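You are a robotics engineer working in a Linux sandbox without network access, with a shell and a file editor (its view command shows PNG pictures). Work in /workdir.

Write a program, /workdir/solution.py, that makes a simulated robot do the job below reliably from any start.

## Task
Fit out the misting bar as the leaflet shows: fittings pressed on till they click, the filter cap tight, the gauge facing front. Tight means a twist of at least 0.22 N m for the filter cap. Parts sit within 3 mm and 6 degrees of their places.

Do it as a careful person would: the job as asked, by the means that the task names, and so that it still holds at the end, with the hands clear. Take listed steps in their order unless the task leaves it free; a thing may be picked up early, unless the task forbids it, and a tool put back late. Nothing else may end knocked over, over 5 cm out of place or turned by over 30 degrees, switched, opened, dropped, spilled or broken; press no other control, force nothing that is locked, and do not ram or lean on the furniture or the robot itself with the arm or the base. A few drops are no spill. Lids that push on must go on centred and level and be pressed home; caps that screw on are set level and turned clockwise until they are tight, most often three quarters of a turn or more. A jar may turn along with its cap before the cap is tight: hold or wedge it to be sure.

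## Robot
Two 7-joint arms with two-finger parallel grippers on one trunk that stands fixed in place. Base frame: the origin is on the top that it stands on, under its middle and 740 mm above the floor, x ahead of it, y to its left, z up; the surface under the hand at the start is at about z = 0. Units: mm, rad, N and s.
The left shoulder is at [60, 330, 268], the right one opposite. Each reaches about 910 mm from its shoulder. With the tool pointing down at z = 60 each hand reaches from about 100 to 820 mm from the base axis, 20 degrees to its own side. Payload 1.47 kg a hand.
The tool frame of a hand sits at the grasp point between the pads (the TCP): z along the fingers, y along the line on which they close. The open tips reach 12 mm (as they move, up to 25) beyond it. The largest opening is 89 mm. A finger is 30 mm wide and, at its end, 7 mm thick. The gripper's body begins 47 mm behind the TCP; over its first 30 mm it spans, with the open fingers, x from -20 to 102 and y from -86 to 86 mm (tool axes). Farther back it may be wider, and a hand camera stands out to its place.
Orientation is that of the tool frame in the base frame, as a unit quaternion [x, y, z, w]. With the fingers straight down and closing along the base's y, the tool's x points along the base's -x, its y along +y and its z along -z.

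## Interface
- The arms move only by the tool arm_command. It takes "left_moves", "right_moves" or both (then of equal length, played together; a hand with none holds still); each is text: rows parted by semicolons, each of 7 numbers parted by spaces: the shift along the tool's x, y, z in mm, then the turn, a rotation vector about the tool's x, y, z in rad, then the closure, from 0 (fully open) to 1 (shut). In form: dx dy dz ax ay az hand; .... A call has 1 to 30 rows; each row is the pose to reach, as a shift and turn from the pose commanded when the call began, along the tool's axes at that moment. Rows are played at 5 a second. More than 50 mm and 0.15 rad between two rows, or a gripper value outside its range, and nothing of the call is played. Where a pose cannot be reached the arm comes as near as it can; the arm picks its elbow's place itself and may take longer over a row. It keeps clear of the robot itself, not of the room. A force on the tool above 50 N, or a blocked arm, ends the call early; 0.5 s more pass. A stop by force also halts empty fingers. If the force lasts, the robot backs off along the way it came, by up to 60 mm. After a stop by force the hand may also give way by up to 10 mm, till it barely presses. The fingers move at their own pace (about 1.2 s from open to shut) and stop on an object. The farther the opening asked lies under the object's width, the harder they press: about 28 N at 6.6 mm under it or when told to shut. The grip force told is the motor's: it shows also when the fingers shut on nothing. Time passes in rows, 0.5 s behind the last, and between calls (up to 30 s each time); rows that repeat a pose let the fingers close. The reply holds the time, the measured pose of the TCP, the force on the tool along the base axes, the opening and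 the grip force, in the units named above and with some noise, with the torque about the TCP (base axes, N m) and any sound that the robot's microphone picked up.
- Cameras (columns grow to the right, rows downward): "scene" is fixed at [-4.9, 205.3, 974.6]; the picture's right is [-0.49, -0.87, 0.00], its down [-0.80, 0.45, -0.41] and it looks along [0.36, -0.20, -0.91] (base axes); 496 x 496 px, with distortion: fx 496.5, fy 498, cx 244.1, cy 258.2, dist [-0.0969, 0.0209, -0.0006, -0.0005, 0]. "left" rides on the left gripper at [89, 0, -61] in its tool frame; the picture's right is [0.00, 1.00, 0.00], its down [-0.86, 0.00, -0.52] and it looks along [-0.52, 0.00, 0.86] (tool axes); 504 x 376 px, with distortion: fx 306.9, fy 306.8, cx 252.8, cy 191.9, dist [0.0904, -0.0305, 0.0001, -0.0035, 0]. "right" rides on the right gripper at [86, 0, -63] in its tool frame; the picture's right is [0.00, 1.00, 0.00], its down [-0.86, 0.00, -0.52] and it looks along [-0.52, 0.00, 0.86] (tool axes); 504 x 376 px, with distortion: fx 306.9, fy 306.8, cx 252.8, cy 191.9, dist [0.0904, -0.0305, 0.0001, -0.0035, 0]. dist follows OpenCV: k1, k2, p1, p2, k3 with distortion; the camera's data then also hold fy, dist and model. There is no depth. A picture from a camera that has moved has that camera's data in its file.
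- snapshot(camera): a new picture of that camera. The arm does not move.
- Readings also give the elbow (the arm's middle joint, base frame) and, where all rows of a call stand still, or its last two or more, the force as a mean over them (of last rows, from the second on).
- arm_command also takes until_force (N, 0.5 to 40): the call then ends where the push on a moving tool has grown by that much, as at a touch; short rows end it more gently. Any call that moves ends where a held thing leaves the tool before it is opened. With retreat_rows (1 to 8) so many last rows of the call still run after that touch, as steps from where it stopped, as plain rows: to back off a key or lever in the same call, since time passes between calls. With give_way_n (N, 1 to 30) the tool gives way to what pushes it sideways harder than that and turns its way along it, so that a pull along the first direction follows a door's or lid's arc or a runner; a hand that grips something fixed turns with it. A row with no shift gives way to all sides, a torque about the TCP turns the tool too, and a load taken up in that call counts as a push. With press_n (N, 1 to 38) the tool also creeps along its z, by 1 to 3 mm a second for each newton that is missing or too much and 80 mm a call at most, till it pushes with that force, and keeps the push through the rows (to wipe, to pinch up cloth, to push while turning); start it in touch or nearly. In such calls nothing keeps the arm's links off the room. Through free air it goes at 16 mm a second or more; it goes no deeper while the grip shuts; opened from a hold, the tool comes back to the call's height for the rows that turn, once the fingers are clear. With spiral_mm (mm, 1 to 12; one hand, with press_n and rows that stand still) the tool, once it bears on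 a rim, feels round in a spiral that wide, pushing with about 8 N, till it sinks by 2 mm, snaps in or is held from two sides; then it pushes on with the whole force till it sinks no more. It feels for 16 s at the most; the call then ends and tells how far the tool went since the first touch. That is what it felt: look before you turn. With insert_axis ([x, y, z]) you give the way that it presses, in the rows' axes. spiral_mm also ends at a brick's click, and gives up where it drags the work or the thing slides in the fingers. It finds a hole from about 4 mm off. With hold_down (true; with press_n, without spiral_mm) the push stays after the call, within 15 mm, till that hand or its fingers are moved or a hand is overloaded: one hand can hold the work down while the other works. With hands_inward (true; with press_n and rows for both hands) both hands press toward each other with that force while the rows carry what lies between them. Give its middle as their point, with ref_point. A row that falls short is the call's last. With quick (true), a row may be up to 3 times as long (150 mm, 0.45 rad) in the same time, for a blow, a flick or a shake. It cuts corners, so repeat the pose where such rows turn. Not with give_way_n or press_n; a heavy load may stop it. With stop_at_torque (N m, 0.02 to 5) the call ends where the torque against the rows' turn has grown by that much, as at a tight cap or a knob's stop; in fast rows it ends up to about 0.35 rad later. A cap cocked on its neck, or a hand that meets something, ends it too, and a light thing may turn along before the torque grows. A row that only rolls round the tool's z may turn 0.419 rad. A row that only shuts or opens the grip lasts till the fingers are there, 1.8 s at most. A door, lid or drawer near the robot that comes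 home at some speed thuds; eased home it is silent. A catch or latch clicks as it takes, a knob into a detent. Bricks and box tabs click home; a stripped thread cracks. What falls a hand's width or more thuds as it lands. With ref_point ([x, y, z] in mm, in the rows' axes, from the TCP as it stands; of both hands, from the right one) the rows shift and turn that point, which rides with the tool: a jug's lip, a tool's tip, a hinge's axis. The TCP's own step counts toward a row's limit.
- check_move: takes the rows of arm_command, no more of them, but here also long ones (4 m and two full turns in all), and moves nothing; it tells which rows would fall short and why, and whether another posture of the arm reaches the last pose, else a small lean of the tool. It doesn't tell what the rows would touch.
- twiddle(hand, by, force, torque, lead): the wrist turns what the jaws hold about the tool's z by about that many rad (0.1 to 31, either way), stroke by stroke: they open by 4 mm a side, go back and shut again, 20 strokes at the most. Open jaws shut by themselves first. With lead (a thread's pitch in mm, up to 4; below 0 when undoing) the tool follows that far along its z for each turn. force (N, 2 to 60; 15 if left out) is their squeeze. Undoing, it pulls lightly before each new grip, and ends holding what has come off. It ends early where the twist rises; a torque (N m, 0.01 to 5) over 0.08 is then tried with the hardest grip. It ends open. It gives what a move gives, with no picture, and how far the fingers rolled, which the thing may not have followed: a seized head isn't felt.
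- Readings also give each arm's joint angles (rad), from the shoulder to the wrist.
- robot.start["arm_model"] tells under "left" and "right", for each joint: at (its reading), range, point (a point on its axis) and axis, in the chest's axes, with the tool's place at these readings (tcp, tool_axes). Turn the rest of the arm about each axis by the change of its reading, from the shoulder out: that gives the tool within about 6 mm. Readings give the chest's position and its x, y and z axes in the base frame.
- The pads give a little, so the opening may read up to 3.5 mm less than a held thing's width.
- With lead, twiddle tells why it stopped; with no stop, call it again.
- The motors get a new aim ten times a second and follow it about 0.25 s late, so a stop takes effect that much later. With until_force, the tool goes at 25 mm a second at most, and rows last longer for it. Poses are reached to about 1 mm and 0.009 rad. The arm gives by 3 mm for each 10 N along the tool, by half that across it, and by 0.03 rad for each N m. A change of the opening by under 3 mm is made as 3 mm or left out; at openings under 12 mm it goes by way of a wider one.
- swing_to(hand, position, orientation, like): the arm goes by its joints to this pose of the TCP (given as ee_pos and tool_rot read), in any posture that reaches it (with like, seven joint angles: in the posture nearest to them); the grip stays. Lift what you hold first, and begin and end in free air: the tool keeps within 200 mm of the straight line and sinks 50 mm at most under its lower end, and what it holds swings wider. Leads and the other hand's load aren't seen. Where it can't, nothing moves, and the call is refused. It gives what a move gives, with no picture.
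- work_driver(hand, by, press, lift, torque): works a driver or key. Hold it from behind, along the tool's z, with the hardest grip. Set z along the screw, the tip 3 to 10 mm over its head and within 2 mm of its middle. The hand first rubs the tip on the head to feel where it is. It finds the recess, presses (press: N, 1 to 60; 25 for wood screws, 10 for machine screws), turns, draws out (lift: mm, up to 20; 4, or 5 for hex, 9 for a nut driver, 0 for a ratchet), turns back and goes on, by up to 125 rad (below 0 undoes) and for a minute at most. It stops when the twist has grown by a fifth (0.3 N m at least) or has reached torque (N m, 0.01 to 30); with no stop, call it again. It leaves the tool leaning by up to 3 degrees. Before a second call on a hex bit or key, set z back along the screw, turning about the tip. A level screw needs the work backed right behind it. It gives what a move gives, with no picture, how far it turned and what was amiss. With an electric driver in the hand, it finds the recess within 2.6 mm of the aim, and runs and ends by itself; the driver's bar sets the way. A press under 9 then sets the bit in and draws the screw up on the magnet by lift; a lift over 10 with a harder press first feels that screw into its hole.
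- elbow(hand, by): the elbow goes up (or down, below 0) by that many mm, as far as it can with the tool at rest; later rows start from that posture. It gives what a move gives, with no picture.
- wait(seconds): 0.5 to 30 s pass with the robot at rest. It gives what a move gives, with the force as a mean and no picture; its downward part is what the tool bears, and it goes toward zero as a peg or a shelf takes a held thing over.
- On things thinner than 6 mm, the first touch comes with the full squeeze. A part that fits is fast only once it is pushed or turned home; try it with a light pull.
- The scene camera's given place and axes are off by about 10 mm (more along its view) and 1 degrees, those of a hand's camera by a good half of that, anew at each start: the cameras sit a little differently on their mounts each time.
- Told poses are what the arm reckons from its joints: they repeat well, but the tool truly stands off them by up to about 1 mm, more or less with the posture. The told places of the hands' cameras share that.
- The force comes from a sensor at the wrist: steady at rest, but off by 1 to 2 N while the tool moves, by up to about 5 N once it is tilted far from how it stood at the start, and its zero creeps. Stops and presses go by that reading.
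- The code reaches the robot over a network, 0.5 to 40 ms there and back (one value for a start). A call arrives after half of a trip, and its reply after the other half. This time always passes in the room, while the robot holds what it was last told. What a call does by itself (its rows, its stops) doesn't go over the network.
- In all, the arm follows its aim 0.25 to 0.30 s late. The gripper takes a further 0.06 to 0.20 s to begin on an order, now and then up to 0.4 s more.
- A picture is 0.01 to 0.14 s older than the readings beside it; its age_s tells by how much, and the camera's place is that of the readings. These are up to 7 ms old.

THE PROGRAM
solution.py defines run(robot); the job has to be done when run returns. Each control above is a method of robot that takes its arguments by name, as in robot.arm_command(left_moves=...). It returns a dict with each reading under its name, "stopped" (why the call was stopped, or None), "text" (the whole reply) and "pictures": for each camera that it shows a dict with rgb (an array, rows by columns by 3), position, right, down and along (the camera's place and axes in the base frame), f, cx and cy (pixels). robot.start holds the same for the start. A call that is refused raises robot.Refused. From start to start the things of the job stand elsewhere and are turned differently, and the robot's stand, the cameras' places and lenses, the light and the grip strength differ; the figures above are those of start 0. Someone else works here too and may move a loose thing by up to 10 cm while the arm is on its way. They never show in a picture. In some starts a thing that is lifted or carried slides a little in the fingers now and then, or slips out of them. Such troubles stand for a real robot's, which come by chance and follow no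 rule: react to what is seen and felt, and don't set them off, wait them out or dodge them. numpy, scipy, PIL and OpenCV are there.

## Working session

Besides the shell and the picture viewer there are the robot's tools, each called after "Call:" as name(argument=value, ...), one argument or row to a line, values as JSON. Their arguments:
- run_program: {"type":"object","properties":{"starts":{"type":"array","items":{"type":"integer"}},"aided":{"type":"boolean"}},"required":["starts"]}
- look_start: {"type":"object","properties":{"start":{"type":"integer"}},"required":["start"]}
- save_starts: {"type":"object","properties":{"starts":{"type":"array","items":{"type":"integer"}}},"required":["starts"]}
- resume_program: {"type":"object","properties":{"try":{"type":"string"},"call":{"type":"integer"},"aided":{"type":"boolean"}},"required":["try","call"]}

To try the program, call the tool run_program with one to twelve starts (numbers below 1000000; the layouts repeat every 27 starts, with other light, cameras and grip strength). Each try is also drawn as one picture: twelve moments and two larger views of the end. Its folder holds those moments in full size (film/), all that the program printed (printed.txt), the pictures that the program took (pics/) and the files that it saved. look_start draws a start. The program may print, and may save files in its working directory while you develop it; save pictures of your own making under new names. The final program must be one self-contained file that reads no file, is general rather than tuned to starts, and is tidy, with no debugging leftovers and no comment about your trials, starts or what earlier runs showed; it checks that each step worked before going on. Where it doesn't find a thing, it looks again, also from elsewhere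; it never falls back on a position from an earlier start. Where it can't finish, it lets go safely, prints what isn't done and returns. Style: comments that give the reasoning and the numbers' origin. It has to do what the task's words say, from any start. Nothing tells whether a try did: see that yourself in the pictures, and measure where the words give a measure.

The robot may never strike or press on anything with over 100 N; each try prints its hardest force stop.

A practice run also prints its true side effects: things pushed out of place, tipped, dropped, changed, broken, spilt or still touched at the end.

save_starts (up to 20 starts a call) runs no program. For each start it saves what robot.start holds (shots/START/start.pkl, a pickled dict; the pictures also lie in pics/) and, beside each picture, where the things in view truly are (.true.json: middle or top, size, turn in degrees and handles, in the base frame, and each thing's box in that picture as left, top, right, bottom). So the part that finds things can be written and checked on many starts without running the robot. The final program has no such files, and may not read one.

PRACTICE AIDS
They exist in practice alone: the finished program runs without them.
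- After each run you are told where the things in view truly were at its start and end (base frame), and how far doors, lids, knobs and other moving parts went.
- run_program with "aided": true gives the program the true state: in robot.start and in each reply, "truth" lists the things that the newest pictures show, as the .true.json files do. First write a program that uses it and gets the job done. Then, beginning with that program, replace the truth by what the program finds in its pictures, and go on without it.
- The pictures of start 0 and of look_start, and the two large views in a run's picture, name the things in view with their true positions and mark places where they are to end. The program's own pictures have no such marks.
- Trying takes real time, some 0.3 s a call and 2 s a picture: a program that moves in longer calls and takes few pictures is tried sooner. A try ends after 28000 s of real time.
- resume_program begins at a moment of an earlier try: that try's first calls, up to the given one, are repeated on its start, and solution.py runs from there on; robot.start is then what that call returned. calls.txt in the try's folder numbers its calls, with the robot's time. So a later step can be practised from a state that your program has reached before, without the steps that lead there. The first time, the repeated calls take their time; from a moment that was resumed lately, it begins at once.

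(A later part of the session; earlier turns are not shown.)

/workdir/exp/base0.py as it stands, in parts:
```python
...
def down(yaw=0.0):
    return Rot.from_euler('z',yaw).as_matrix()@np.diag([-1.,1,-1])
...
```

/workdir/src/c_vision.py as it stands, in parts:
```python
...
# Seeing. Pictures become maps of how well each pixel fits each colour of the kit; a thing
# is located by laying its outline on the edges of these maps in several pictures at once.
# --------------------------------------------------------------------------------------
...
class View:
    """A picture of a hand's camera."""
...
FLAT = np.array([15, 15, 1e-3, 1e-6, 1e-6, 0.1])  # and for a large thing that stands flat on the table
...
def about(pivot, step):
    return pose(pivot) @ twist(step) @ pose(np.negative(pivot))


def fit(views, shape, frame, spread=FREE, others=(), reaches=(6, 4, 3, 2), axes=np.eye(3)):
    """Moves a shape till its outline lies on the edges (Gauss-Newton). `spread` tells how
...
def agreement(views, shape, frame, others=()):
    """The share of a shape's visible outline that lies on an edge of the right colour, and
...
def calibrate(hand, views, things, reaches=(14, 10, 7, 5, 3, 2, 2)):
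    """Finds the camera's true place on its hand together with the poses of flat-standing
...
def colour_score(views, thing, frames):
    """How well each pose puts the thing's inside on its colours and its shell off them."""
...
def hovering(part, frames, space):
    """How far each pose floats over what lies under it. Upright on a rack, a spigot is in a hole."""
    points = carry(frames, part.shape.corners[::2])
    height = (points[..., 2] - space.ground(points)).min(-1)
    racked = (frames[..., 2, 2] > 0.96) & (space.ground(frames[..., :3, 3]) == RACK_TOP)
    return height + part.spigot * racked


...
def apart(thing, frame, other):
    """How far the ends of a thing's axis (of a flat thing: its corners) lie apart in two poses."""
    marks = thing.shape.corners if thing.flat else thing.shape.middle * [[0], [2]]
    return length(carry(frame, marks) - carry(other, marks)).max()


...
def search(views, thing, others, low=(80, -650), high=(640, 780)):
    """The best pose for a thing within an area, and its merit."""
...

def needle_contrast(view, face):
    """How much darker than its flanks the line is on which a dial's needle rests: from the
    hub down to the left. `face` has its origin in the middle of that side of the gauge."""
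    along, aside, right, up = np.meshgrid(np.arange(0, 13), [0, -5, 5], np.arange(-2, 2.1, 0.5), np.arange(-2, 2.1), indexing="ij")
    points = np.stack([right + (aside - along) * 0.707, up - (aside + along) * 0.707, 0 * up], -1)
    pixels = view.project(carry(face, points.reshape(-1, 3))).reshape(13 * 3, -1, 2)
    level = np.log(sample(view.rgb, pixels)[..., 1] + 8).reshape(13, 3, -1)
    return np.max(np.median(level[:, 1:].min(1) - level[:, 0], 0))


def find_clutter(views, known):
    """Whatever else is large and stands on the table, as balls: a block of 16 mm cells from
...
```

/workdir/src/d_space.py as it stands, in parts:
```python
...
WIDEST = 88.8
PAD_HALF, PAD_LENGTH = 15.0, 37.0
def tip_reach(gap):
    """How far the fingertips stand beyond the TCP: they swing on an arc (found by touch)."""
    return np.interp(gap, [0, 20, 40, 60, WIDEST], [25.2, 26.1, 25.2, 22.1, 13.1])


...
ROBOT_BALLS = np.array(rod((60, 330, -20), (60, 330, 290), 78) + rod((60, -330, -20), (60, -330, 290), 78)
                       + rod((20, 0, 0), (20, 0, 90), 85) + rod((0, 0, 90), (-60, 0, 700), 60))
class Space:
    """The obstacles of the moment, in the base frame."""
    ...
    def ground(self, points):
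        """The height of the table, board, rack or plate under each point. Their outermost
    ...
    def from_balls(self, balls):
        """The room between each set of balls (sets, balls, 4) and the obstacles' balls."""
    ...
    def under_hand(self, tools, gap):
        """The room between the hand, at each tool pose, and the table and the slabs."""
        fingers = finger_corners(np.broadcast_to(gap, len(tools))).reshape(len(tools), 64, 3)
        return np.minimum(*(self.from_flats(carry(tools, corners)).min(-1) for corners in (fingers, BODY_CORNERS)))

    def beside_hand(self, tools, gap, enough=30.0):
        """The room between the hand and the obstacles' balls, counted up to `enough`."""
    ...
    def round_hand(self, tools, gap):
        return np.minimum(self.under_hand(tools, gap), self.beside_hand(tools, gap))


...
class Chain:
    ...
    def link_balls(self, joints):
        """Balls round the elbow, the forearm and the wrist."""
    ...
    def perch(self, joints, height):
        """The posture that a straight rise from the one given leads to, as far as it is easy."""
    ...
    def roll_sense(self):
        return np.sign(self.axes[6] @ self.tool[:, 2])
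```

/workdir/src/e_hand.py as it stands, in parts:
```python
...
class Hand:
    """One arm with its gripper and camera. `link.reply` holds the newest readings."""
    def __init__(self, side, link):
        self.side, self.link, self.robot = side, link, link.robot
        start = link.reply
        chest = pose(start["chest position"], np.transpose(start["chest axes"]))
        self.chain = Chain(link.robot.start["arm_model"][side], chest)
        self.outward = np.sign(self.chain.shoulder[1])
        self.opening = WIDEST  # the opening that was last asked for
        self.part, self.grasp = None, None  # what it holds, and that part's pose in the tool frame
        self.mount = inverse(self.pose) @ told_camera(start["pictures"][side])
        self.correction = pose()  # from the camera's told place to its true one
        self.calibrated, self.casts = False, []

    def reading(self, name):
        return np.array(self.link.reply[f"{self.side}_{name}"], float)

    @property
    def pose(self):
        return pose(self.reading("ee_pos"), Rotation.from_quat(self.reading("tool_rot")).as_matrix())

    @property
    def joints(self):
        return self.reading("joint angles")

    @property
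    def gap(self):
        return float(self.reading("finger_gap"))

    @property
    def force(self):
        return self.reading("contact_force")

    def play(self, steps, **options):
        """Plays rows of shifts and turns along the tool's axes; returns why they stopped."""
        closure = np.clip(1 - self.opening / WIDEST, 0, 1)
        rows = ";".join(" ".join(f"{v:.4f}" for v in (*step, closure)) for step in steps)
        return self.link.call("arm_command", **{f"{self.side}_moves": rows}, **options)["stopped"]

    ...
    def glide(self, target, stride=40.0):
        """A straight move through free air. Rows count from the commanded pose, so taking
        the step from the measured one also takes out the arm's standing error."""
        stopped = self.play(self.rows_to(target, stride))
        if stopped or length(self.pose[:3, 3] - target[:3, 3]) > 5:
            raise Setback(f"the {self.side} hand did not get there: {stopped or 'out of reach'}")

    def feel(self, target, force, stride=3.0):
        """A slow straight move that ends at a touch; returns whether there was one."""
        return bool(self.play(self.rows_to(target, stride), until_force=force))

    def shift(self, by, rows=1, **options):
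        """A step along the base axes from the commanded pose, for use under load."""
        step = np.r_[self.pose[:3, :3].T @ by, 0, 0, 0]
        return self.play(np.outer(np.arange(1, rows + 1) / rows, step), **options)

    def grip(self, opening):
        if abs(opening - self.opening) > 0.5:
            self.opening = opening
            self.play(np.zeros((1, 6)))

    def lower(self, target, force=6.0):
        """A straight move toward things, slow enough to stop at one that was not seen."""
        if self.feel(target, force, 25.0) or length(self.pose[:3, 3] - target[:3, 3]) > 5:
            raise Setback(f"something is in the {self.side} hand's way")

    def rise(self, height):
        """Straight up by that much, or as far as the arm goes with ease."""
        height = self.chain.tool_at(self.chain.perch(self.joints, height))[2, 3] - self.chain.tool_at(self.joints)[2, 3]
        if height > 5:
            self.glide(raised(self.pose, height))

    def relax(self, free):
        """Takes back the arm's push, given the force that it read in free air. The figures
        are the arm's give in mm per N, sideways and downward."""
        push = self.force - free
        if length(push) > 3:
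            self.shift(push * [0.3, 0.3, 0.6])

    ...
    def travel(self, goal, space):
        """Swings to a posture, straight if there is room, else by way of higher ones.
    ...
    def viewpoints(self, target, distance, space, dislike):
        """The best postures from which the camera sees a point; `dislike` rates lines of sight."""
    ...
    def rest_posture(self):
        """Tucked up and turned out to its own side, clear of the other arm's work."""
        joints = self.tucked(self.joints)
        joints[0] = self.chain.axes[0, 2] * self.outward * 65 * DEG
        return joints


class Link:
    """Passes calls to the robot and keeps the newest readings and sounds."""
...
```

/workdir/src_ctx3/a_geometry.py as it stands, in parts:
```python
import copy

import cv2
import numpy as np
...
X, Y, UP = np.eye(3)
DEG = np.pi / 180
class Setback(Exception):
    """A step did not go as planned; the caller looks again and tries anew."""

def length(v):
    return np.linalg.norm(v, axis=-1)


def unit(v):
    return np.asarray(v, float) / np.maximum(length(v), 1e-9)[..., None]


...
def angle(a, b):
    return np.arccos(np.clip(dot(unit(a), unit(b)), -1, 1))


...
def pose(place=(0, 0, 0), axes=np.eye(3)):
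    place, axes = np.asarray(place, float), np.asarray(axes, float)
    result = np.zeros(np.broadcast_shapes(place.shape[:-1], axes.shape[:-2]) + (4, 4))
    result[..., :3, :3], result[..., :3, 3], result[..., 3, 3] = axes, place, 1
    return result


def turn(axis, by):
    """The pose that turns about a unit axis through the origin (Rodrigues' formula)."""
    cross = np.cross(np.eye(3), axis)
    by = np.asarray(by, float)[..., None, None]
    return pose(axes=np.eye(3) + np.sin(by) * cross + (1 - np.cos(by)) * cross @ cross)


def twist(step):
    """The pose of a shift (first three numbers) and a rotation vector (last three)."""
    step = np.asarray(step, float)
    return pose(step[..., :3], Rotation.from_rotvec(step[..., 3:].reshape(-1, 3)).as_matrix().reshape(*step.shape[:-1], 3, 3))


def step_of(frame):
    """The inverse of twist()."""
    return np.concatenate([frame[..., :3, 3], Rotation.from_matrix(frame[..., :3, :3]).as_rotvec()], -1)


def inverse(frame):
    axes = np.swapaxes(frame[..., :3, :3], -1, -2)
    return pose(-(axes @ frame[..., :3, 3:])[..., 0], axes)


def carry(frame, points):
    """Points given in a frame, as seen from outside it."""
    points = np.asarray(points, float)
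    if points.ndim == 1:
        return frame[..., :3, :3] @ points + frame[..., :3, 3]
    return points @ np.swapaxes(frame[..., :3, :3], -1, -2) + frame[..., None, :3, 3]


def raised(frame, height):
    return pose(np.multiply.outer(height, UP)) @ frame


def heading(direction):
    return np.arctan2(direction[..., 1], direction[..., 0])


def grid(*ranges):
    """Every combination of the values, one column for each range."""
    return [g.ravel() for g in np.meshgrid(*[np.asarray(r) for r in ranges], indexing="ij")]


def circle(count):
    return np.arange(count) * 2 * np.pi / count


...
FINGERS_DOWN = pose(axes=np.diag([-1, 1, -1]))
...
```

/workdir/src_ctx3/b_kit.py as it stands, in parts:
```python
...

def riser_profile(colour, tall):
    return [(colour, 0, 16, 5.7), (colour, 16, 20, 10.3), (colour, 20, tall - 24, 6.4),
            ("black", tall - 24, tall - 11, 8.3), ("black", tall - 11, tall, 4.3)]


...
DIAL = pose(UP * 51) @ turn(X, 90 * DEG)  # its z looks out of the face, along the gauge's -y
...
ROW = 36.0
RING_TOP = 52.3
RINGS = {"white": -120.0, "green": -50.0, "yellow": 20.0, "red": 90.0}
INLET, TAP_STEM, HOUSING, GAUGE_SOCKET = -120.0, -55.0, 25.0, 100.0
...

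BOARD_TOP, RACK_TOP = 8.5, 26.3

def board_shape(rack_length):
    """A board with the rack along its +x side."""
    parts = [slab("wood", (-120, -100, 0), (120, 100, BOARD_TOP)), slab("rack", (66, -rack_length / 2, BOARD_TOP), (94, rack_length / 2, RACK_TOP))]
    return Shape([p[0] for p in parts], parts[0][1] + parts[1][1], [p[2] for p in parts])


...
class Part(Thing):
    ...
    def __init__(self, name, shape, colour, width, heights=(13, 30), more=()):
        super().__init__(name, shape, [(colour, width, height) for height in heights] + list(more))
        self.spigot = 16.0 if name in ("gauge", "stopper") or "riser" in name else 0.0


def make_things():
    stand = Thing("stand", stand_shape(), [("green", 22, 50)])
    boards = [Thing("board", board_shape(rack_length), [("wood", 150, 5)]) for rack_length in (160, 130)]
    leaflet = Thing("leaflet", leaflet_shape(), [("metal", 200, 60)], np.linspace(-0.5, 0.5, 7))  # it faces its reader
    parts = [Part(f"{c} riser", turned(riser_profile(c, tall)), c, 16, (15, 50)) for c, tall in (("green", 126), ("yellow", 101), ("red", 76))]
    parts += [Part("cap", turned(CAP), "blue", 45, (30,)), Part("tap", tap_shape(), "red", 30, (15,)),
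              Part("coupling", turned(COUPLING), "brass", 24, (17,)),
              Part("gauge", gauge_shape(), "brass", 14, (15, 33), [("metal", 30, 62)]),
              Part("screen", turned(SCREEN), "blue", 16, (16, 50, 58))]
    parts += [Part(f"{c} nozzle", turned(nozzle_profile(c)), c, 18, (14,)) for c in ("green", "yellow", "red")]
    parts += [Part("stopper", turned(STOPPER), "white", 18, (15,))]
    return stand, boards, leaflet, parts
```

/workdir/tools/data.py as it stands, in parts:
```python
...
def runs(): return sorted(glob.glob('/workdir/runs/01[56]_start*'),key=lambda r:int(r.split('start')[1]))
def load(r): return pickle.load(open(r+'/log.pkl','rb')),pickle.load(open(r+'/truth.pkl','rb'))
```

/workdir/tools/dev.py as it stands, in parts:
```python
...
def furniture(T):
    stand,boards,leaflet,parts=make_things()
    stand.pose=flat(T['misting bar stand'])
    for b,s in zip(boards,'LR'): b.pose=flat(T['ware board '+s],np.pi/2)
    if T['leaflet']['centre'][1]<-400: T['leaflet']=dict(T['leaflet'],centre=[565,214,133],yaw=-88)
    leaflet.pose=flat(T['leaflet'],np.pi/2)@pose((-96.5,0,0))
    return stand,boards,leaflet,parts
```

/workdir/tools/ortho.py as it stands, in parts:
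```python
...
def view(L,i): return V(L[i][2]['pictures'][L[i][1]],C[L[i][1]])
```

```bash
cd /workdir
cat > src/f_bench.py <<'EOF'


# --------------------------------------------------------------------------------------
# Knowing the table: the first survey, and keeping up with things that get moved.
# --------------------------------------------------------------------------------------

# Heights that the hands stay over while things are unaccounted for: the leaflet, the
# stand with its tallest riser and nozzle, and a riser in its rack.
OVER_LEAFLET, OVER_STAND, OVER_PARTS = 270.0, 195.0, 145.0
SLID = np.array([4, 4, 1e-3, 1e-6, 1e-6, 0.15])  # how far a thing at rest may be from where it was seen
# The least merit of a real find. Steel scores low, and white has many look-alikes.
ENOUGH_MERIT = {"gauge": 0.3, "screen": 0.3, "stopper": 0.5, "leaflet": 0.25}


def believable(thing, score):
    return score > ENOUGH_MERIT.get(thing.name, 0.38)


class Bench:
    """The two hands and all that is known of the table. One hand works at a time."""

    def __init__(self, robot):
        self.robot, self.link = robot, Link(robot)
        self.hands = [Hand(side, self.link) for side in ("left", "right")]
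        self.hand = self.hands[1]  # the one at work
        self.stand, self.boards, self.leaflet, self.parts = make_things()
        self.clutter, self.floor = [], OVER_LEAFLET

    def things(self, *but):
        everything = (self.stand, self.leaflet, *self.boards, *self.clutter, *self.parts)
        return [thing for thing in everything if thing.pose is not None and thing not in but]

    def other(self, hand):
        return self.hands[hand is self.hands[0]]

    def space(self, hand, *but, parked=True):
        """What a hand has to keep clear of, with the other arm at rest or else where it is."""
        other = self.other(hand)
        joints = other.rest_posture() if parked else other.joints
        return Space(self.things(*but), np.vstack([ROBOT_BALLS, other.chain.link_balls(joints[None])[0]]), self.floor)

    def park(self, hand):
        if np.abs(hand.rest_posture() - hand.joints).max() > 0.2:
            if not hand.travel(hand.rest_posture(), self.space(hand, parked=False)):
                raise Setback(f"the {hand.side} arm finds no way to its rest")

    def go(self, hand, joints):
        """Makes a hand the one at work and takes it to a posture; returns whether it got there."""
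        self.park(self.other(hand))
        self.hand = hand
        return hand.travel(joints, self.space(hand))

    def snap(self):
        return View(self.robot.snapshot(camera=self.hand.side)["pictures"][self.hand.side], self.hand)

    def look(self, hand, target, distance, count=1, dislike=lambda sights: 0):
        """Up to `count` pictures of a point from different sides, from farther off if need be."""
        views, target = [], np.asarray(target, float)

        def rating(sights):
            alike = [np.maximum(0.7 - angle(sights, target - view.eye), 0) for view in views]
            return dislike(sights) + 5 * np.max(alike, 0, initial=0)

        for _ in range(count):
            postures = (joints for farther in (1, 1.2, 1.45) for joints in hand.viewpoints(target, distance * farther, self.space(hand), rating))
            if any(self.go(hand, joints) for joints in postures):
                views.append(self.snap())
        return views

    def look_with_either(self, target, distance, count=1, **options):
        """The same by the hand at work, unless the other is much nearer or it cannot."""
        far = [length(hand.chain.shoulder - target) - 200 * (hand is self.hand) for hand in self.hands]
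        for k in np.argsort(far):
            views = self.look(self.hands[k], target, distance, count, **options)
            if views:
                return views
        return []

    def spot(self, views, thing, place=None, radius=190):
        """Searches the pictures for a thing, near a place or all over; returns whether it is found."""
        area = () if place is None else (np.maximum(place[:2] - radius, (80, -800)), place[:2] + radius)
        thing.pose = None
        self.restack()
        frame, score = search(views, thing, self.things(), *area) if views else (None, 0)
        if believable(thing, score):
            thing.pose = frame
            self.restack()
        return thing.pose is not None

    def restack(self):
        """What is mounted goes with the stand."""
        for part in self.parts:
            if part.mounted is not None:
                part.pose = None if self.stand.pose is None else self.stand.pose @ part.mounted

    def find(self, thing, near=None):
        """Looks for a thing round a place, then over the whole table, and then from close by."""
        thing.pose, floor = None, self.floor
        self.restack()
        self.floor = max(floor, OVER_STAND if thing.flat else OVER_PARTS)
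        try:
            for place in ([] if near is None else [near]) + [np.array([300., y, 0]) for y in (150, -150, 420, -420)]:
                if self.spot(self.look_with_either(place * [1, 1, 0], 380, 3), thing, place, 230):
                    self.floor, place = floor, thing.middle
                    if self.spot(self.look_with_either(place, 320 if thing.flat else 230, 3), thing, place, 190 if thing.flat else 60):
                        return
                    self.floor = max(floor, OVER_STAND if thing.flat else OVER_PARTS)
        finally:
            self.floor = floor
        raise Lost(f"the {thing.name} is nowhere to be seen")

    def still_there(self, views, thing, spread=SLID):
        """Fits a thing anew where it was last seen. False if the pictures show that place without it."""
        others = self.things(thing)
        frame = fit(views, thing.shape, thing.pose, spread, others)
        share, shown = agreement(views, thing.shape, frame, others)
        if share > 0.24:  # an empty place matches about 0.1 of an outline by chance
            thing.pose = frame
            self.restack()
        return share > 0.24 or shown < 0.5

    def check_surroundings(self, place):
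        """One picture from where the hand is, to see that the things near a place are still there."""
        views = [self.snap()]
        loose = [part for part in self.parts if part.pose is not None and part.mounted is None]
        near = [thing for thing in [self.stand, *loose] if length(thing.middle - place) < (260 if thing.flat else 130)]
        moved = [thing for thing in near if not self.still_there(views, thing, SLID * [1, 1, 1, 1, 1, 0.15 if thing.flat else 1])]
        if moved:
            raise Moved(moved)
        return views

    def survey(self):
        """Finds the large things from high up, then each camera's true place, then the parts."""
        for hand in self.hands:
            hand.rise(350 - hand.pose[2, 3])
        high = {hand: [view for y in (480, 250, 0) for view in self.look(hand, (360, y * hand.outward, 0), 480)] for hand in self.hands[::-1]}
        views = sum(high.values(), [])
        if not self.spot(views, self.stand):
            self.find(self.stand)
        if not self.spot(views, self.leaflet, np.array([560, self.stand.pose[1, 3]]), 300):
            self.find(self.leaflet, self.stand.middle + 280 * X)
        for hand, board in zip(self.hands, self.boards):
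            if not self.spot(views, board, self.stand.middle + 330 * hand.outward * Y, 200):
                self.find(board)
        self.clutter, self.floor = [find_clutter(views, self.things())], OVER_PARTS
        for hand, board in zip(self.hands, self.boards):
            own = self.look(hand, self.stand.middle, 290, 5)
            if not self.spot(own, self.stand, self.stand.middle):
                self.find(self.stand)
            calibrate(hand, own + high[hand], [self.stand])
            own += self.look(hand, board.middle, 380, 4)
            choose_rack(own, board)
            calibrate(hand, own + high[hand], [self.stand, board], (7, 5, 3, 2, 2))
            hand.calibrated = True
            views += own
        self.leaflet.pose = fit(views, self.leaflet.shape, self.leaflet.pose, FLAT)
        self.clutter = []
        self.clutter = [find_clutter(views, self.things())]
        missing = [part for part in self.parts if not self.spot(views, part)]
        self.floor = 0.0
        return missing
EOF
cat > src/g_plan.py <<'EOF'


# --------------------------------------------------------------------------------------
# Planning holds. The hand always comes straight down and leaves straight up, but it may
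# lean: a part that lies is taken by a corner of the pads with the hand leaning one way,
# and stands upright once the hand leans the other way.
# --------------------------------------------------------------------------------------

Hold = namedtuple("Hold", "tool width narrow wide cost")  # the tool's pose in the part's frame; three openings
Way = namedtuple("Way", "cost hand hold frame joints opening")  # a hold on a part that is in the pose `frame`
HOVER = 70.0  # the straight way down that is planned for


def pad_contact(shape, tips):
    """For fingertips in each pose: the width that the pads meet, its middle along the closing
    line, the whole part's half width about that, the size of the contact and its place."""
    points = carry(inverse(tips), shape.points)
    x, y, z = np.moveaxis(points, -1, 0)
    # The hand may be 1.5 mm off: what could be met sets the width, what surely is sets the size.
    between = (np.abs(x) < PAD_HALF + 1.5) & (z < 1.5)
    on_pad = (np.abs(x) < PAD_HALF - 1.5) & (z < -1.5) & (z > 1.5 - PAD_LENGTH)
    starts = np.flatnonzero(np.diff(shape.owner, prepend=-1))
    sides, sizes = [], []
    for out in (y, -y):
        sides.append(np.max(out, 1, where=between, initial=-99))
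        crest = out > np.maximum.reduceat(out, starts, 1)[:, shape.owner] - 0.1
        touched = on_pad & crest & (out > sides[-1][:, None] - 0.7)  # the pads give by about that
        extent = [np.max(v, 1, where=touched, initial=-99) - np.min(v, 1, where=touched, initial=99) for v in (x, z)]
        sizes.append(np.hypot(*np.maximum(extent, 0)))
    middle = (sides[0] - sides[1]) / 2
    place = touched @ shape.points / np.maximum(touched.sum(1), 1)[:, None]
    return sides[0] + sides[1], middle, np.abs(y - middle[:, None]).max(1), np.minimum(*sizes), place


def holds_on(part):
    """The sound holds on a part. The pads' leading corner reaches past its axis by some
    overlap at some station, or else the pads close on its two ends."""
    tall, overlaps = part.shape.corners[:, 2].max(), [4.5, 6, 7.5, 10, 15]
    stations = np.arange(3, tall + 25, 3 if tall < 60 else 6)
    roll, lean, overlap, station = grid(part.rolls, np.arange(0, 91, 15) * DEG, overlaps, stations)
    corners = pose(np.outer(overlap, X) + np.outer(station, UP)) @ turn(Y, -lean)
    tips = turn(UP, roll) @ corners @ pose(-PAD_HALF * X) @ FINGERS_DOWN
    roll, beyond, aside = grid(part.rolls, overlaps, [0, -5, 5, -9, 9])
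    by_the_ends = turn(UP, roll) @ pose(np.outer(beyond, X) + np.outer(aside, Y), np.column_stack([Y, UP, X]))
    tips, overlap = np.concatenate([tips, by_the_ends]), np.r_[overlap, beyond]
    width, middle, half, size, place = pad_contact(part.shape, tips)
    tools = tips @ pose(np.outer(middle, Y) - np.outer(tip_reach(width), UP))
    narrow, wide = 2 * half + 6, np.minimum(2 * half + 13, WIDEST)
    # A long contact keeps the part from swivelling; a short lever keeps its foot on aim.
    cost = 10 / np.maximum(size, 1) + 4 / overlap + length(place - part.shape.middle) / 80 + place[:, 2] / 150
    alone = Space([], part.shape.balls, -np.inf)
    good = np.flatnonzero((size > 4.5) & (narrow < WIDEST))
    good = good[alone.beside_hand(tools[good], narrow[good]) > 1.5]
    return [Hold(tools[k] @ turn(UP, flip), width[k], narrow[k], wide[k], cost[k]) for k in good for flip in (0, np.pi)]


def pressing_holds(height):
    """Shut fingertips on a point of the axis: flat on it or, leaning, by the middle of an edge."""
    tips = [pose()] + [turn(axis, side * lean * DEG) @ pose(side * edge) for lean in (10, 20) for side in (1, -1)
                       for axis, edge in ((X, 6.5 * Y), (Y, -PAD_HALF * X))]
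    return [Hold(pose(height * UP) @ tip @ FINGERS_DOWN @ pose(-tip_reach(0) * UP), 0, 0, 0, 4 * angle(tip[:3, 2], UP)) for tip in tips]


def lean_cost(tools):
    """A leaning hand is less exact, and sees little with its camera on the under side."""
    lean = angle(tools[..., :3, 2], -UP)
    return np.where(lean < 95 * DEG, 0.5 * (lean / (45 * DEG)) ** 2 + 0.3 * np.maximum(-tools[..., 2, 0], 0), np.inf)


def clear_ways(space, holds, frames, costs):
    """Tries each hold on a part in each pose. Returns the pairs that leave room: their holds'
    and poses' numbers, the tool's poses, the openings to come with and the costs."""
    which, where = grid(range(len(holds)), range(len(frames)))
    tools, width, narrow, wide, _ = (np.array(column)[which] for column in zip(*holds))
    tools = frames[where] @ tools
    cost = np.broadcast_to(costs, len(frames))[where] + lean_cost(tools)
    live = np.flatnonzero(np.isfinite(cost))
    for gap in (width, narrow):
        live = live[space.under_hand(tools[live], gap[live]) > 1.2]
    for gap, height in ((narrow, 0), (width, 0), (narrow, 10), (narrow, 30), (narrow, HOVER)):
        room = space.beside_hand(raised(tools[live], height), gap[live], 10)
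        cost[live] += 0.6 * (1 - room / 10) ** 2
        live = live[room > 1]
    tools, narrow, wide = tools[live], narrow[live], wide[live]
    roomy = (space.under_hand(tools, wide) > 1.2) & (space.beside_hand(tools, wide, 10) > 3)
    return which[live], where[live], tools, np.where(roomy, wide, narrow), cost[live] + 0.3 * ~roomy


def best_ways(hand, space, holds, frames, costs=0.0):
    """For each hold the best way to have it on a part in one of these poses, or None."""
    ways = [None] * len(holds)
    which, where, tools, opening, cost = clear_ways(space, holds, frames, costs)
    joints, strain = hand.chain.postures(tools, space, HOVER)
    cost = cost + 0.6 * strain
    for k in np.argsort(-cost):
        if np.isfinite(cost[k]):
            ways[which[k]] = Way(cost[k], hand, holds[which[k]], frames[where[k]], joints[k], opening[k])
    return ways


def cheapest(ways):
    return min(filter(None, ways), key=lambda way: way.cost, default=None)


def best_move(bench, part, frame, goals):
    """The best way to take a part that is in a pose, such that the same hold brings it to a
    goal. `goals` gives each hand the poses to choose from and their costs."""
    starts = frame @ turn(UP, part.turns)
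    tools = np.array([hold.tool for hold in part.holds])
    spaces = {hand: bench.space(hand, part) for hand in goals}
    # What a hold costs at the least lets the search stop early; fingertips under the table rule it out.
    placed = starts[:, None] @ tools
    tips = carry(placed, [(-PAD_HALF, 0, 25), (PAD_HALF, 0, 25)])
    least = np.where((tips[..., 2] - Space(bench.things()).ground(tips)).min(-1) > 0, lean_cost(placed), np.inf).min(0)
    least += [hold.cost for hold in part.holds] + lean_cost(next(iter(goals.values()))[0][:, None] @ tools).min(0)
    order = [k for k in np.argsort(least) if np.isfinite(least[k])]
    best = None
    for first in range(0, len(order), 16):
        if best and best.cost < least[order[first]] + 1:
            break
        for hand, (frames, costs) in goals.items():
            takes = list(filter(None, best_ways(hand, spaces[hand], [part.holds[k] for k in order[first:first + 16]], starts)))
            puts = best_ways(hand, spaces[hand], [take.hold for take in takes], frames, costs) if takes else []
            extra = 0.15 * (hand is not bench.hand)  # changing hands takes time
            best = cheapest([best] + [take._replace(cost=take.cost + put.cost + take.hold.cost + extra) for take, put in zip(takes, puts) if put])
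    return best


def resting_poses(bench, part):
    """Poses in which a part may be put down, on the three roomiest level places near it."""
    space = Space(bench.things(part))
    places = np.column_stack(grid(np.arange(200, 460, 15), np.arange(-500, 501, 15), [0.]))
    places[:, 2] = space.ground(places)
    room = space.from_balls(np.insert(places, 3, 0, axis=1)[:, None])
    rating = np.minimum(room, 130) - 0.05 * length(places - part.middle) - 0.08 * length(places - bench.stand.middle)
    rating[room < part.shape.middle[2] + 20] = -np.inf
    tilts = turn(Y, np.arange(75, 106) * DEG) @ turn(UP, 90 * DEG) @ pose(-part.shape.middle)
    lying = tilts[carry(tilts, part.shape.corners)[..., 2].min(1).argmax()]  # with its middle lowest
    upright = [pose()] if part.name in ("cap", "tap") else []
    for _ in range(3):
        if np.isfinite(rating.max()):
            place = places[rating.argmax()]
            rating[length(places - place) < 120] = -np.inf
            for frame in upright + list(turn(UP, circle(8)[[2, 6, 1, 7, 0, 3, 5, 4]]) @ lying):
                yield pose(place - UP * carry(frame, part.shape.corners)[:, 2].min()) @ frame


def free_turns(hand, space, starts, gap, by):
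    """For a hand that points straight down from each pose: its posture, and how much of a
    turn about the vertical its surroundings and its last joint allow (none if out of reach)."""
    joints, strain = hand.chain.postures(starts, space, HOVER)
    angles = np.linspace(0, by, 2 + int(abs(by) / (5 * DEG)))
    room = space.round_hand((starts[:, None] @ turn(UP, -angles)).reshape(-1, 4, 4), gap).reshape(len(starts), -1)
    rolls = joints[:, 6:] - hand.chain.roll_sense() * angles
    free = np.logical_and.accumulate((room > 2) & (np.abs(rolls) < hand.chain.high[6] - 0.35), axis=1).sum(1)
    return joints, np.where((free > 0) & np.isfinite(strain), np.abs(angles)[free - 1], -np.inf)
EOF
python3 - <<'EOF'
s=open('/workdir/src/a_geometry.py').read()
s=s.replace('import copy\n','import copy\nfrom collections import namedtuple\n')
s=s.replace('''def length(v)''','''class Lost(Setback):
    """A thing can't be found anywhere."""


class Moved(Setback):
    """Things are no longer where they were seen."""

    def __init__(self, things):
        super().__init__("no longer in place: " + ", ".join(thing.name for thing in things))
        self.things = things


def length(v)''')
open('/workdir/src/a_geometry.py','w').write(s)
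s=open('/workdir/src/b_kit.py').read()
s=s.replace('''        self.spigot = 16.0 if name in ("gauge", "stopper") or "riser" in name else 0.0
''','''        self.spigot = 16.0 if name in ("gauge", "stopper") or "riser" in name else 0.0
        # The turns about its axis that leave it looking the same, and those at which the pads
        # find its flats: the dial's faces and its rim, and the tap's pairs of lobes.
        self.turns, self.rolls = {"gauge": (circle(2), [0, np.pi / 2]), "tap": (circle(6), [np.pi / 2])}.get(name, (circle(24), [0]))
        self.mounted = None  # its pose on the stand, once it is there
        self.holds = []
''')
open('/workdir/src/b_kit.py','w').write(s)
s=open('/workdir/src/c_vision.py').read()
s=s.replace('''def needle_contrast''','''def choose_rack(views, board):
    """Gives a board the rack, long or short, that the pictures show on it."""
    shapes = [board_shape(rack_length) for rack_length in RACK_LENGTHS]
    fits = [(shape, fit(views, shape, board.pose @ turn(UP, half), FLAT, (), (8, 5, 3))) for shape in shapes for half in (0, np.pi)]
    board.shape, board.pose = max(fits, key=lambda found: agreement(views, *found)[0])


def needle_contrast''')
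open('/workdir/src/c_vision.py','w').write(s)
s=open('/workdir/src/b_kit.py').read()
s=s.replace('BOARD_TOP, RACK_TOP = 8.5, 26.3','BOARD_TOP, RACK_TOP, RACK_LENGTHS = 8.5, 26.3, (160, 130)').replace('for rack_length in (160, 130)]','for rack_length in RACK_LENGTHS]')
open('/workdir/src/b_kit.py','w').write(s)
EOF
cat > tools/t1.py <<'EOF'
exec(open('/workdir/tools/dev.py').read())
stand,boards,leaflet,parts=make_things()
for p in parts:
    t0=time.time(); H=holds_on(p); c=np.array([h.cost for h in H]); lean=np.array([angle(h.tool[:3,2],-UP)/DEG for h in H]).round()
    ends=np.array([abs(h.tool[2,1])>.9 for h in H])
    print(p.name,len(H),f'{time.time()-t0:.1f}s',{int(l):(int((lean[~ends]==l).sum()),round(c[~ends][lean[~ends]==l].min(),2)) for l in np.unique(lean[~ends])},'ends',ends.sum(),sorted({round(h.width,1) for h in H}))
EOF
python3 tools/t1.py
```

```text
green riser 608 0.2s {0: (70, np.float64(2.49)), 15: (40, np.float64(2.49)), 30: (80, np.float64(1.11)), 45: (68, np.float64(1.17)), 60: (84, np.float64(1.11)), 75: (126, np.float64(1.14)), 90: (140, np.float64(1.14))} ends 0 [np.float64(8.6), np.float64(11.4), np.float64(12.4), np.float64(12.8), np.float64(13.1), np.float64(16.6)]
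yellow riser 434 0.1s {0: (60, np.float64(2.17)), 15: (40, np.float64(2.17)), 30: (46, np.float64(1.02)), 45: (52, np.float64(1.08)), 60: (52, np.float64(1.03)), 75: (84, np.float64(1.08)), 90: (100, np.float64(1.08))} ends 0 [np.float64(8.6), np.float64(11.4), np.float64(12.4), np.float64(12.8), np.float64(13.1), np.float64(16.6)]
red riser 262 0.0s {0: (60, np.float64(1.86)), 15: (40, np.float64(1.86)), 30: (20, np.float64(1.86)), 45: (18, np.float64(1.86)), 60: (26, np.float64(1.86)), 75: (38, np.float64(1.86)), 90: (60, np.float64(1.86))} ends 0 [np.float64(8.6), np.float64(11.4), np.float64(12.4), np.float64(13.1), np.float64(16.6)]
cap 598 0.1s {0: (50, np.float64(1.21)), 15: (62, np.float64(1.09)), 30: (58, np.float64(1.09)), 45: (64, np.float64(1.08)), 60: (76, np.float64(1.09)), 75: (108, np.float64(1.09)), 90: (130, np.float64(1.1))} ends 50 [np.float64(26.0), np.float64(48.4)]
tap 54 0.0s {45: (2, np.float64(3.13)), 60: (2, np.float64(2.94))} ends 50 [np.float64(16.0), np.float64(29.4)]
coupling 488 0.1s {0: (50, np.float64(1.22)), 15: (48, np.float64(1.1)), 30: (46, np.float64(1.1)), 45: (50, np.float64(1.1)), 60: (68, np.float64(1.1)), 75: (96, np.float64(1.1)), 90: (130, np.float64(1.1))} ends 0 [np.float64(19.8), np.float64(26.4)]
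gauge 1150 0.1s {0: (160, np.float64(1.0)), 15: (168, np.float64(0.9)), 30: (156, np.float64(0.93)), 45: (154, np.float64(0.93)), 60: (158, np.float64(0.94)), 75: (184, np.float64(0.93)), 90: (170, np.float64(0.92))} ends 0 [np.float64(11.4), np.float64(20.0), np.float64(42.0)]
screen 1118 0.1s {0: (140, np.float64(0.87)), 15: (144, np.float64(0.85)), 30: (130, np.float64(0.91)), 45: (128, np.float64(0.98)), 60: (152, np.float64(0.91)), 75: (204, np.float64(0.94)), 90: (220, np.float64(0.94))} ends 0 [np.float64(23.0), np.float64(23.2), np.float64(23.4), np.float64(23.8), np.float64(24.0)]
green nozzle 516 0.0s {0: (50, np.float64(0.86)), 15: (54, np.float64(0.8)), 30: (50, np.float64(0.81)), 45: (54, np.float64(0.9)), 60: (72, np.float64(0.83)), 75: (106, np.float64(0.86)), 90: (130, np.float64(0.86))} ends 0 [np.float64(17.0), np.float64(17.5), np.float64(17.8)]
yellow nozzle 516 0.0s {0: (50, np.float64(0.86)), 15: (54, np.float64(0.8)), 30: (50, np.float64(0.81)), 45: (54, np.float64(0.9)), 60: (72, np.float64(0.83)), 75: (106, np.float64(0.86)), 90: (130, np.float64(0.86))} ends 0 [np.float64(17.0), np.float64(17.5), np.float64(17.8)]
red nozzle 516 0.0s {0: (50, np.float64(0.86)), 15: (54, np.float64(0.8)), 30: (50, np.float64(0.81)), 45: (54, np.float64(0.9)), 60: (72, np.float64(0.83)), 75: (106, np.float64(0.86)), 90: (130, np.float64(0.86))} ends 0 [np.float64(17.0), np.float64(17.5), np.float64(17.8)]
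stopper 126 0.0s {0: (20, np.float64(1.66)), 15: (16, np.float64(1.79)), 30: (8, np.float64(2.19)), 45: (2, np.float64(3.1)), 60: (14, np.float64(1.66)), 75: (26, np.float64(1.66)), 90: (40, np.float64(1.59))} ends 0 [np.float64(11.4), np.float64(12.4), np.float64(15.0), np.float64(16.2)]
```

```bash
cd /workdir && python3 - <<'EOF'
s=open('/workdir/src/g_plan.py').read()
s=s.replace("alone = Space([], part.shape.balls, -np.inf)","alone = Space([], np.insert(part.shape.points[::5], 3, 0, axis=1), -np.inf)")
s=s.replace("narrow[good]) > 1.5]","narrow[good]) > 2.9]")
s=s.replace("[:, shape.owner] - 0.1","[:, shape.owner] - 0.25")
open('/workdir/src/g_plan.py','w').write(s)
EOF
cat > src/h_job.py <<'EOF'


# --------------------------------------------------------------------------------------
# The job.
# --------------------------------------------------------------------------------------

# Where a part goes, in the stand's frame: its foot when home, how far above that the foot
# first meets the mouth, how far above it the part is let go, and the yaws that will do.
Seat = namedtuple("Seat", "foot mouth loose yaws")
ANY_YAW = circle(24)
SPIGOT_HOME, NOZZLE_DEPTH = 37.2, 9.2


def socket(x, y):
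    return Seat((x, y, SPIGOT_HOME), RING_TOP - SPIGOT_HOME, 2.0, ANY_YAW)


SEATS = {  # in the leaflet's order
    **{f"{colour} riser": socket(RINGS[colour], ROW) for colour in RISERS},
    **{f"{colour} nozzle": Seat((RINGS[colour], ROW, SPIGOT_HOME + tall - NOZZLE_DEPTH), NOZZLE_DEPTH, 2.5, ANY_YAW) for colour, tall in RISERS.items()},
    "stopper": socket(RINGS["white"], ROW),
    "screen": Seat((HOUSING, -ROW, 35), 39, 18, ANY_YAW),
    "cap": Seat((HOUSING, -ROW, 63), 22, 7, ANY_YAW),  # it passes over the screen and bears 10 mm above home
    "coupling": Seat((INLET, -ROW, 44), 18, 9, ANY_YAW),
    "tap": Seat((TAP_STEM, -ROW, 47), 10.5, 2.0, circle(6)),
    "gauge": socket(GAUGE_SOCKET, -ROW),
}
NEEDS = {**{f"{colour} nozzle": f"{colour} riser" for colour in RISERS}, "cap": "screen"}
HARDEST_PUSH = 46.0  # push fits take up to 45 N, and the arm stops itself at 50
PITCH, STROKE = 3.0, -150 * DEG  # the cap's thread; clockwise from above
TIGHT = 0.36  # N m: well over the 0.22 asked for, and under the 0.6 at which the pads slip


class Fitter(Bench):
    """Takes the parts to the stand and makes them fast."""

    def home(self, part, rise=0.0):
        return self.stand.pose @ pose(np.add(SEATS[part.name].foot, rise * UP))

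    def seat_goals(self, part, hands):
        """For each hand the poses in which the part may be let go on the stand, and their costs."""
        seat = SEATS[part.name]
        frames = self.home(part, seat.loose) @ turn(UP, seat.yaws)
        if part.name != "cap":
            return {hand: (frames, 0.0) for hand in hands}
        # The cap goes on where a long stroke can follow.
        hold = part.holds[0]
        turns = {hand: free_turns(hand, self.space(hand, part), frames @ hold.tool, hold.narrow, STROKE)[1] for hand in hands}
        return {hand: (frames, np.where(free > 30 * DEG, 2 * (abs(STROKE) - free), np.inf)) for hand, free in turns.items()}

    def arrive(self, way):
        """Goes to a perch straight above a way's pose, high enough to pass over the stand."""
        hand = way.hand
        joints = hand.chain.perch(way.joints, OVER_STAND - HOVER - min(way.frame[2, 3], (way.frame @ way.hold.tool)[2, 3] - 25))
        if not (self.go(hand, joints) or self.go(hand, way.joints)):
            raise Setback(f"no free way for the {hand.side} hand")

    def leave(self):
        self.hand.rise(OVER_STAND + 25 - min(self.hand.pose[2, 3], self.hand.foot_height + 25))

    # ---- Taking and carrying

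    def take(self, part, way):
        hand, hold = way.hand, way.hold
        part.pose = way.frame
        hand.grip(way.opening)
        self.arrive(way)
        for height in (45, 30):
            self.check_surroundings(part.middle)
            tool = part.pose @ hold.tool
            if self.space(hand, part).round_hand(tool[None], way.opening)[0] < 0:
                raise Setback(f"no room to take the {part.name} after all")
            hand.lower(raised(tool, height))
        free = hand.force
        if hand.feel(tool, 4):
            if hand.pose[2, 3] > tool[2, 3] + 2.5:
                raise Setback(f"the fingers met something on their way to the {part.name}")
            hand.glide(raised(hand.pose, 0.7))
        hand.grip(0)
        # The pads give by up to 3.5 mm, and a nozzle's hexagon may lie flats or corners out.
        if not -5 < hand.gap - hold.width < 4.5:
            raise Setback(f"the fingers did not close on the {part.name} as planned")
        # The pads centre and square the part; only its place along them is as it lay.
        slack = step_of(inverse(hand.pose) @ tool) * [1, 0, 1, 0, 1, 0]
        hand.part, hand.hold, hand.grasp, hand.origin = part, hold, twist(slack) @ inverse(hold.tool), part.pose
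        part.pose, part.mounted = None, None
        hand.glide(raised(hand.pose, 25), 8)
        self.leave()

    def check_grasp(self, view):
        """Finds the part between the pads anew; returns how far it has slid."""
        hand, part = self.hand, self.hand.part
        if hand.gap < 3:
            raise Setback(f"the {part.name} slipped out")
        frame, seen = locate_in_hand(view, part, hand.pose @ hand.grasp)
        if not seen:
            raise Setback(f"the {part.name} is not to be seen between the pads")
        slid = apart(part, frame, hand.pose @ hand.grasp)
        hand.grasp = inverse(hand.pose) @ frame
        return slid

    def bring_over(self, goals, height):
        """Takes what is held to a height over the best of the goals that `goals()` gives,
        looking twice on the way down. Returns the tool's pose at that goal."""
        hand, part = self.hand, self.hand.part
        for _ in range(3):
            way, = best_ways(hand, self.space(hand), [hand.hold._replace(tool=inverse(hand.grasp))], *goals())
            if way is None:
                break
            self.arrive(way)
            try:
                for above in (height + 20, height):
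                    self.check_grasp(self.check_surroundings(way.frame[:3, 3])[0])
                    frames = goals()[0]
                    tool = frames[length((frames - way.frame)[:, :3, :3]).sum(1).argmin()] @ inverse(hand.grasp)
                    if self.space(hand).round_hand(tool[None], hand.gap)[0] < -0.5 or angle(tool[:3, 2], hand.pose[:3, 2]) > 10 * DEG:
                        raise Moved([])
                    hand.lower(raised(tool, above))
                return tool, way.opening
            except Moved as trouble:
                self.leave()
                self.catch_up(trouble.things, hand)
        raise Setback(f"the {part.name} can't be brought to its place as it is held")

    def let_go(self, opening):
        hand = self.hand
        hand.grip(opening)
        part, hand.part = hand.part, None
        if part is not None and part.mounted is None:
            part.pose = hand.pose @ hand.grasp
        hand.glide(raised(hand.pose, 20), 8)
        self.leave()

    def lay_down(self, frames):
        """Puts what is held down in one of these poses, by touch."""
        hand, part = self.hand, self.hand.part
        tool, opening = self.bring_over(lambda: (frames, 0.0), 5 + part.spigot)
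        free = hand.force
        hand.feel(raised(tool, -3), 3, 2)
        hand.relax(free)
        self.let_go(opening)
        self.find(part, part.middle)

    def insert(self, part):
        """Lowers what is held into its seat as far as it goes without force."""
        hand, seat = self.hand, SEATS[part.name]
        for _ in range(3):
            tool, opening = self.bring_over(lambda: self.seat_goals(part, [hand])[hand], seat.mouth - seat.loose + 5)
            free = hand.force

            def depth():
                return tool[2, 3] + seat.mouth - seat.loose - hand.pose[2, 3]

            # Stopped in the chamfer or on the rim, it feels round for the hole.
            if hand.feel(tool, 5, 2) and depth() < 4.5:
                hand.play(np.zeros((1, 6)), press_n=10, spiral_mm=4, insert_axis=(-hand.pose[2, :3]).tolist())
            hand.relax(free)
            if depth() > 4:
                part.mounted = pose(np.add(seat.foot, (seat.mouth - depth()) * UP), (inverse(self.stand.pose) @ tool @ hand.grasp)[:3, :3])
                self.restack()
                return opening
            self.leave()
        raise Setback(f"the {part.name} does not find its seat")

    def rearrange(self, part):
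        """A way to move a part to where it can be taken well, or else a neighbour out of its way."""
        near = [p for p in self.parts if p.pose is not None and p.mounted is None and length(p.middle - part.middle) < 110]
        for moved in sorted(near, key=lambda p: length(p.middle - part.middle)):
            for rest in resting_poses(self, moved):
                frames = rest @ turn(UP, moved.turns)
                way = best_move(self, moved, moved.pose, {hand: (frames, 0.0) for hand in self.hands})
                if way and (moved is not part or best_move(self, part, rest, self.seat_goals(part, self.hands))):
                    return moved, way, frames
        raise Setback(f"the {part.name} can't be got hold of")

    def mount(self, part):
        """Brings a part to its seat, by way of the table if it lies badly."""
        for _ in range(4):
            way = best_move(self, part, part.pose, self.seat_goals(part, self.hands))
            if way:
                self.take(part, way)
                opening = self.insert(part)
                if part.name != "cap":
                    self.let_go(opening)
                return
            moved, way, frames = self.rearrange(part)
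            self.take(moved, way)
            self.lay_down(frames)
        raise Setback(f"the {part.name} still lies badly")

    # ---- Making fast

    def touch_top(self, part):
        """Sets shut fingertips on a mounted part; returns how far it stands above home."""
        tall = part.shape.corners[:, 2].max()
        way = self.best_way_on(part, pressing_holds(tall), self.home(part) @ turn(UP, ANY_YAW))
        hand = way.hand
        hand.grip(0)
        self.arrive(way)
        before = self.stand.pose
        self.check_surroundings(part.middle)
        tool = self.stand.pose @ inverse(before) @ way.frame @ way.hold.tool
        hand.lower(raised(tool, part.mounted[2, 3] - SEATS[part.name].foot[2] + 8))
        self.free = hand.force
        if not hand.feel(raised(tool, -4), 3, 2):
            raise Setback(f"the {part.name} is not in its seat")
        return tool

    def best_way_on(self, part, holds, frames):
        ways = [cheapest(best_ways(hand, self.space(hand, part), holds, frames, 0.4 * (hand is not self.hand))) for hand in self.hands]
        if not any(ways):
            raise Setback(f"no hand gets at the {part.name} on the stand")
        return cheapest(ways)

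    def press(self, part):
        """Pushes a part home with the fingertips, in steps of about 5 N, till it clicks. The
        arm drifts sideways as it pushes, so each step also steers back onto the axis."""
        tool, hand = self.touch_top(part), self.hand
        clicks, limit = (part.name != "screen"), (HARDEST_PUSH if part.name != "screen" else 8)  # the screen only slides in
        start = hand.pose[:3, 3]
        for _ in range(25):
            push, height = hand.force - self.free, hand.pose[2, 3] - tool[2, 3]
            if self.clicked() or push[2] > limit - 1 or height < (-2 if clicks else 1.2):
                break
            steer = (start - hand.pose[:3, 3] + 0.35 * push) * [1, 1, 0]
            if hand.shift(steer - UP * min(3.5, (limit - push[2]) * 0.6 + 0.3)):
                break
        done = self.clicked() or abs(hand.pose[2, 3] - tool[2, 3]) < (0.8 if clicks else 1.8)
        hand.relax(self.free)
        hand.shift(10 * UP)
        self.leave()
        if not done:
            raise Setback(f"the {part.name} did not click")

    def clicked(self):
        return any("snap" in sound or "click" in sound for sound in self.link.sounds)

    def grip_from_above(self, part, hold, frames, by):
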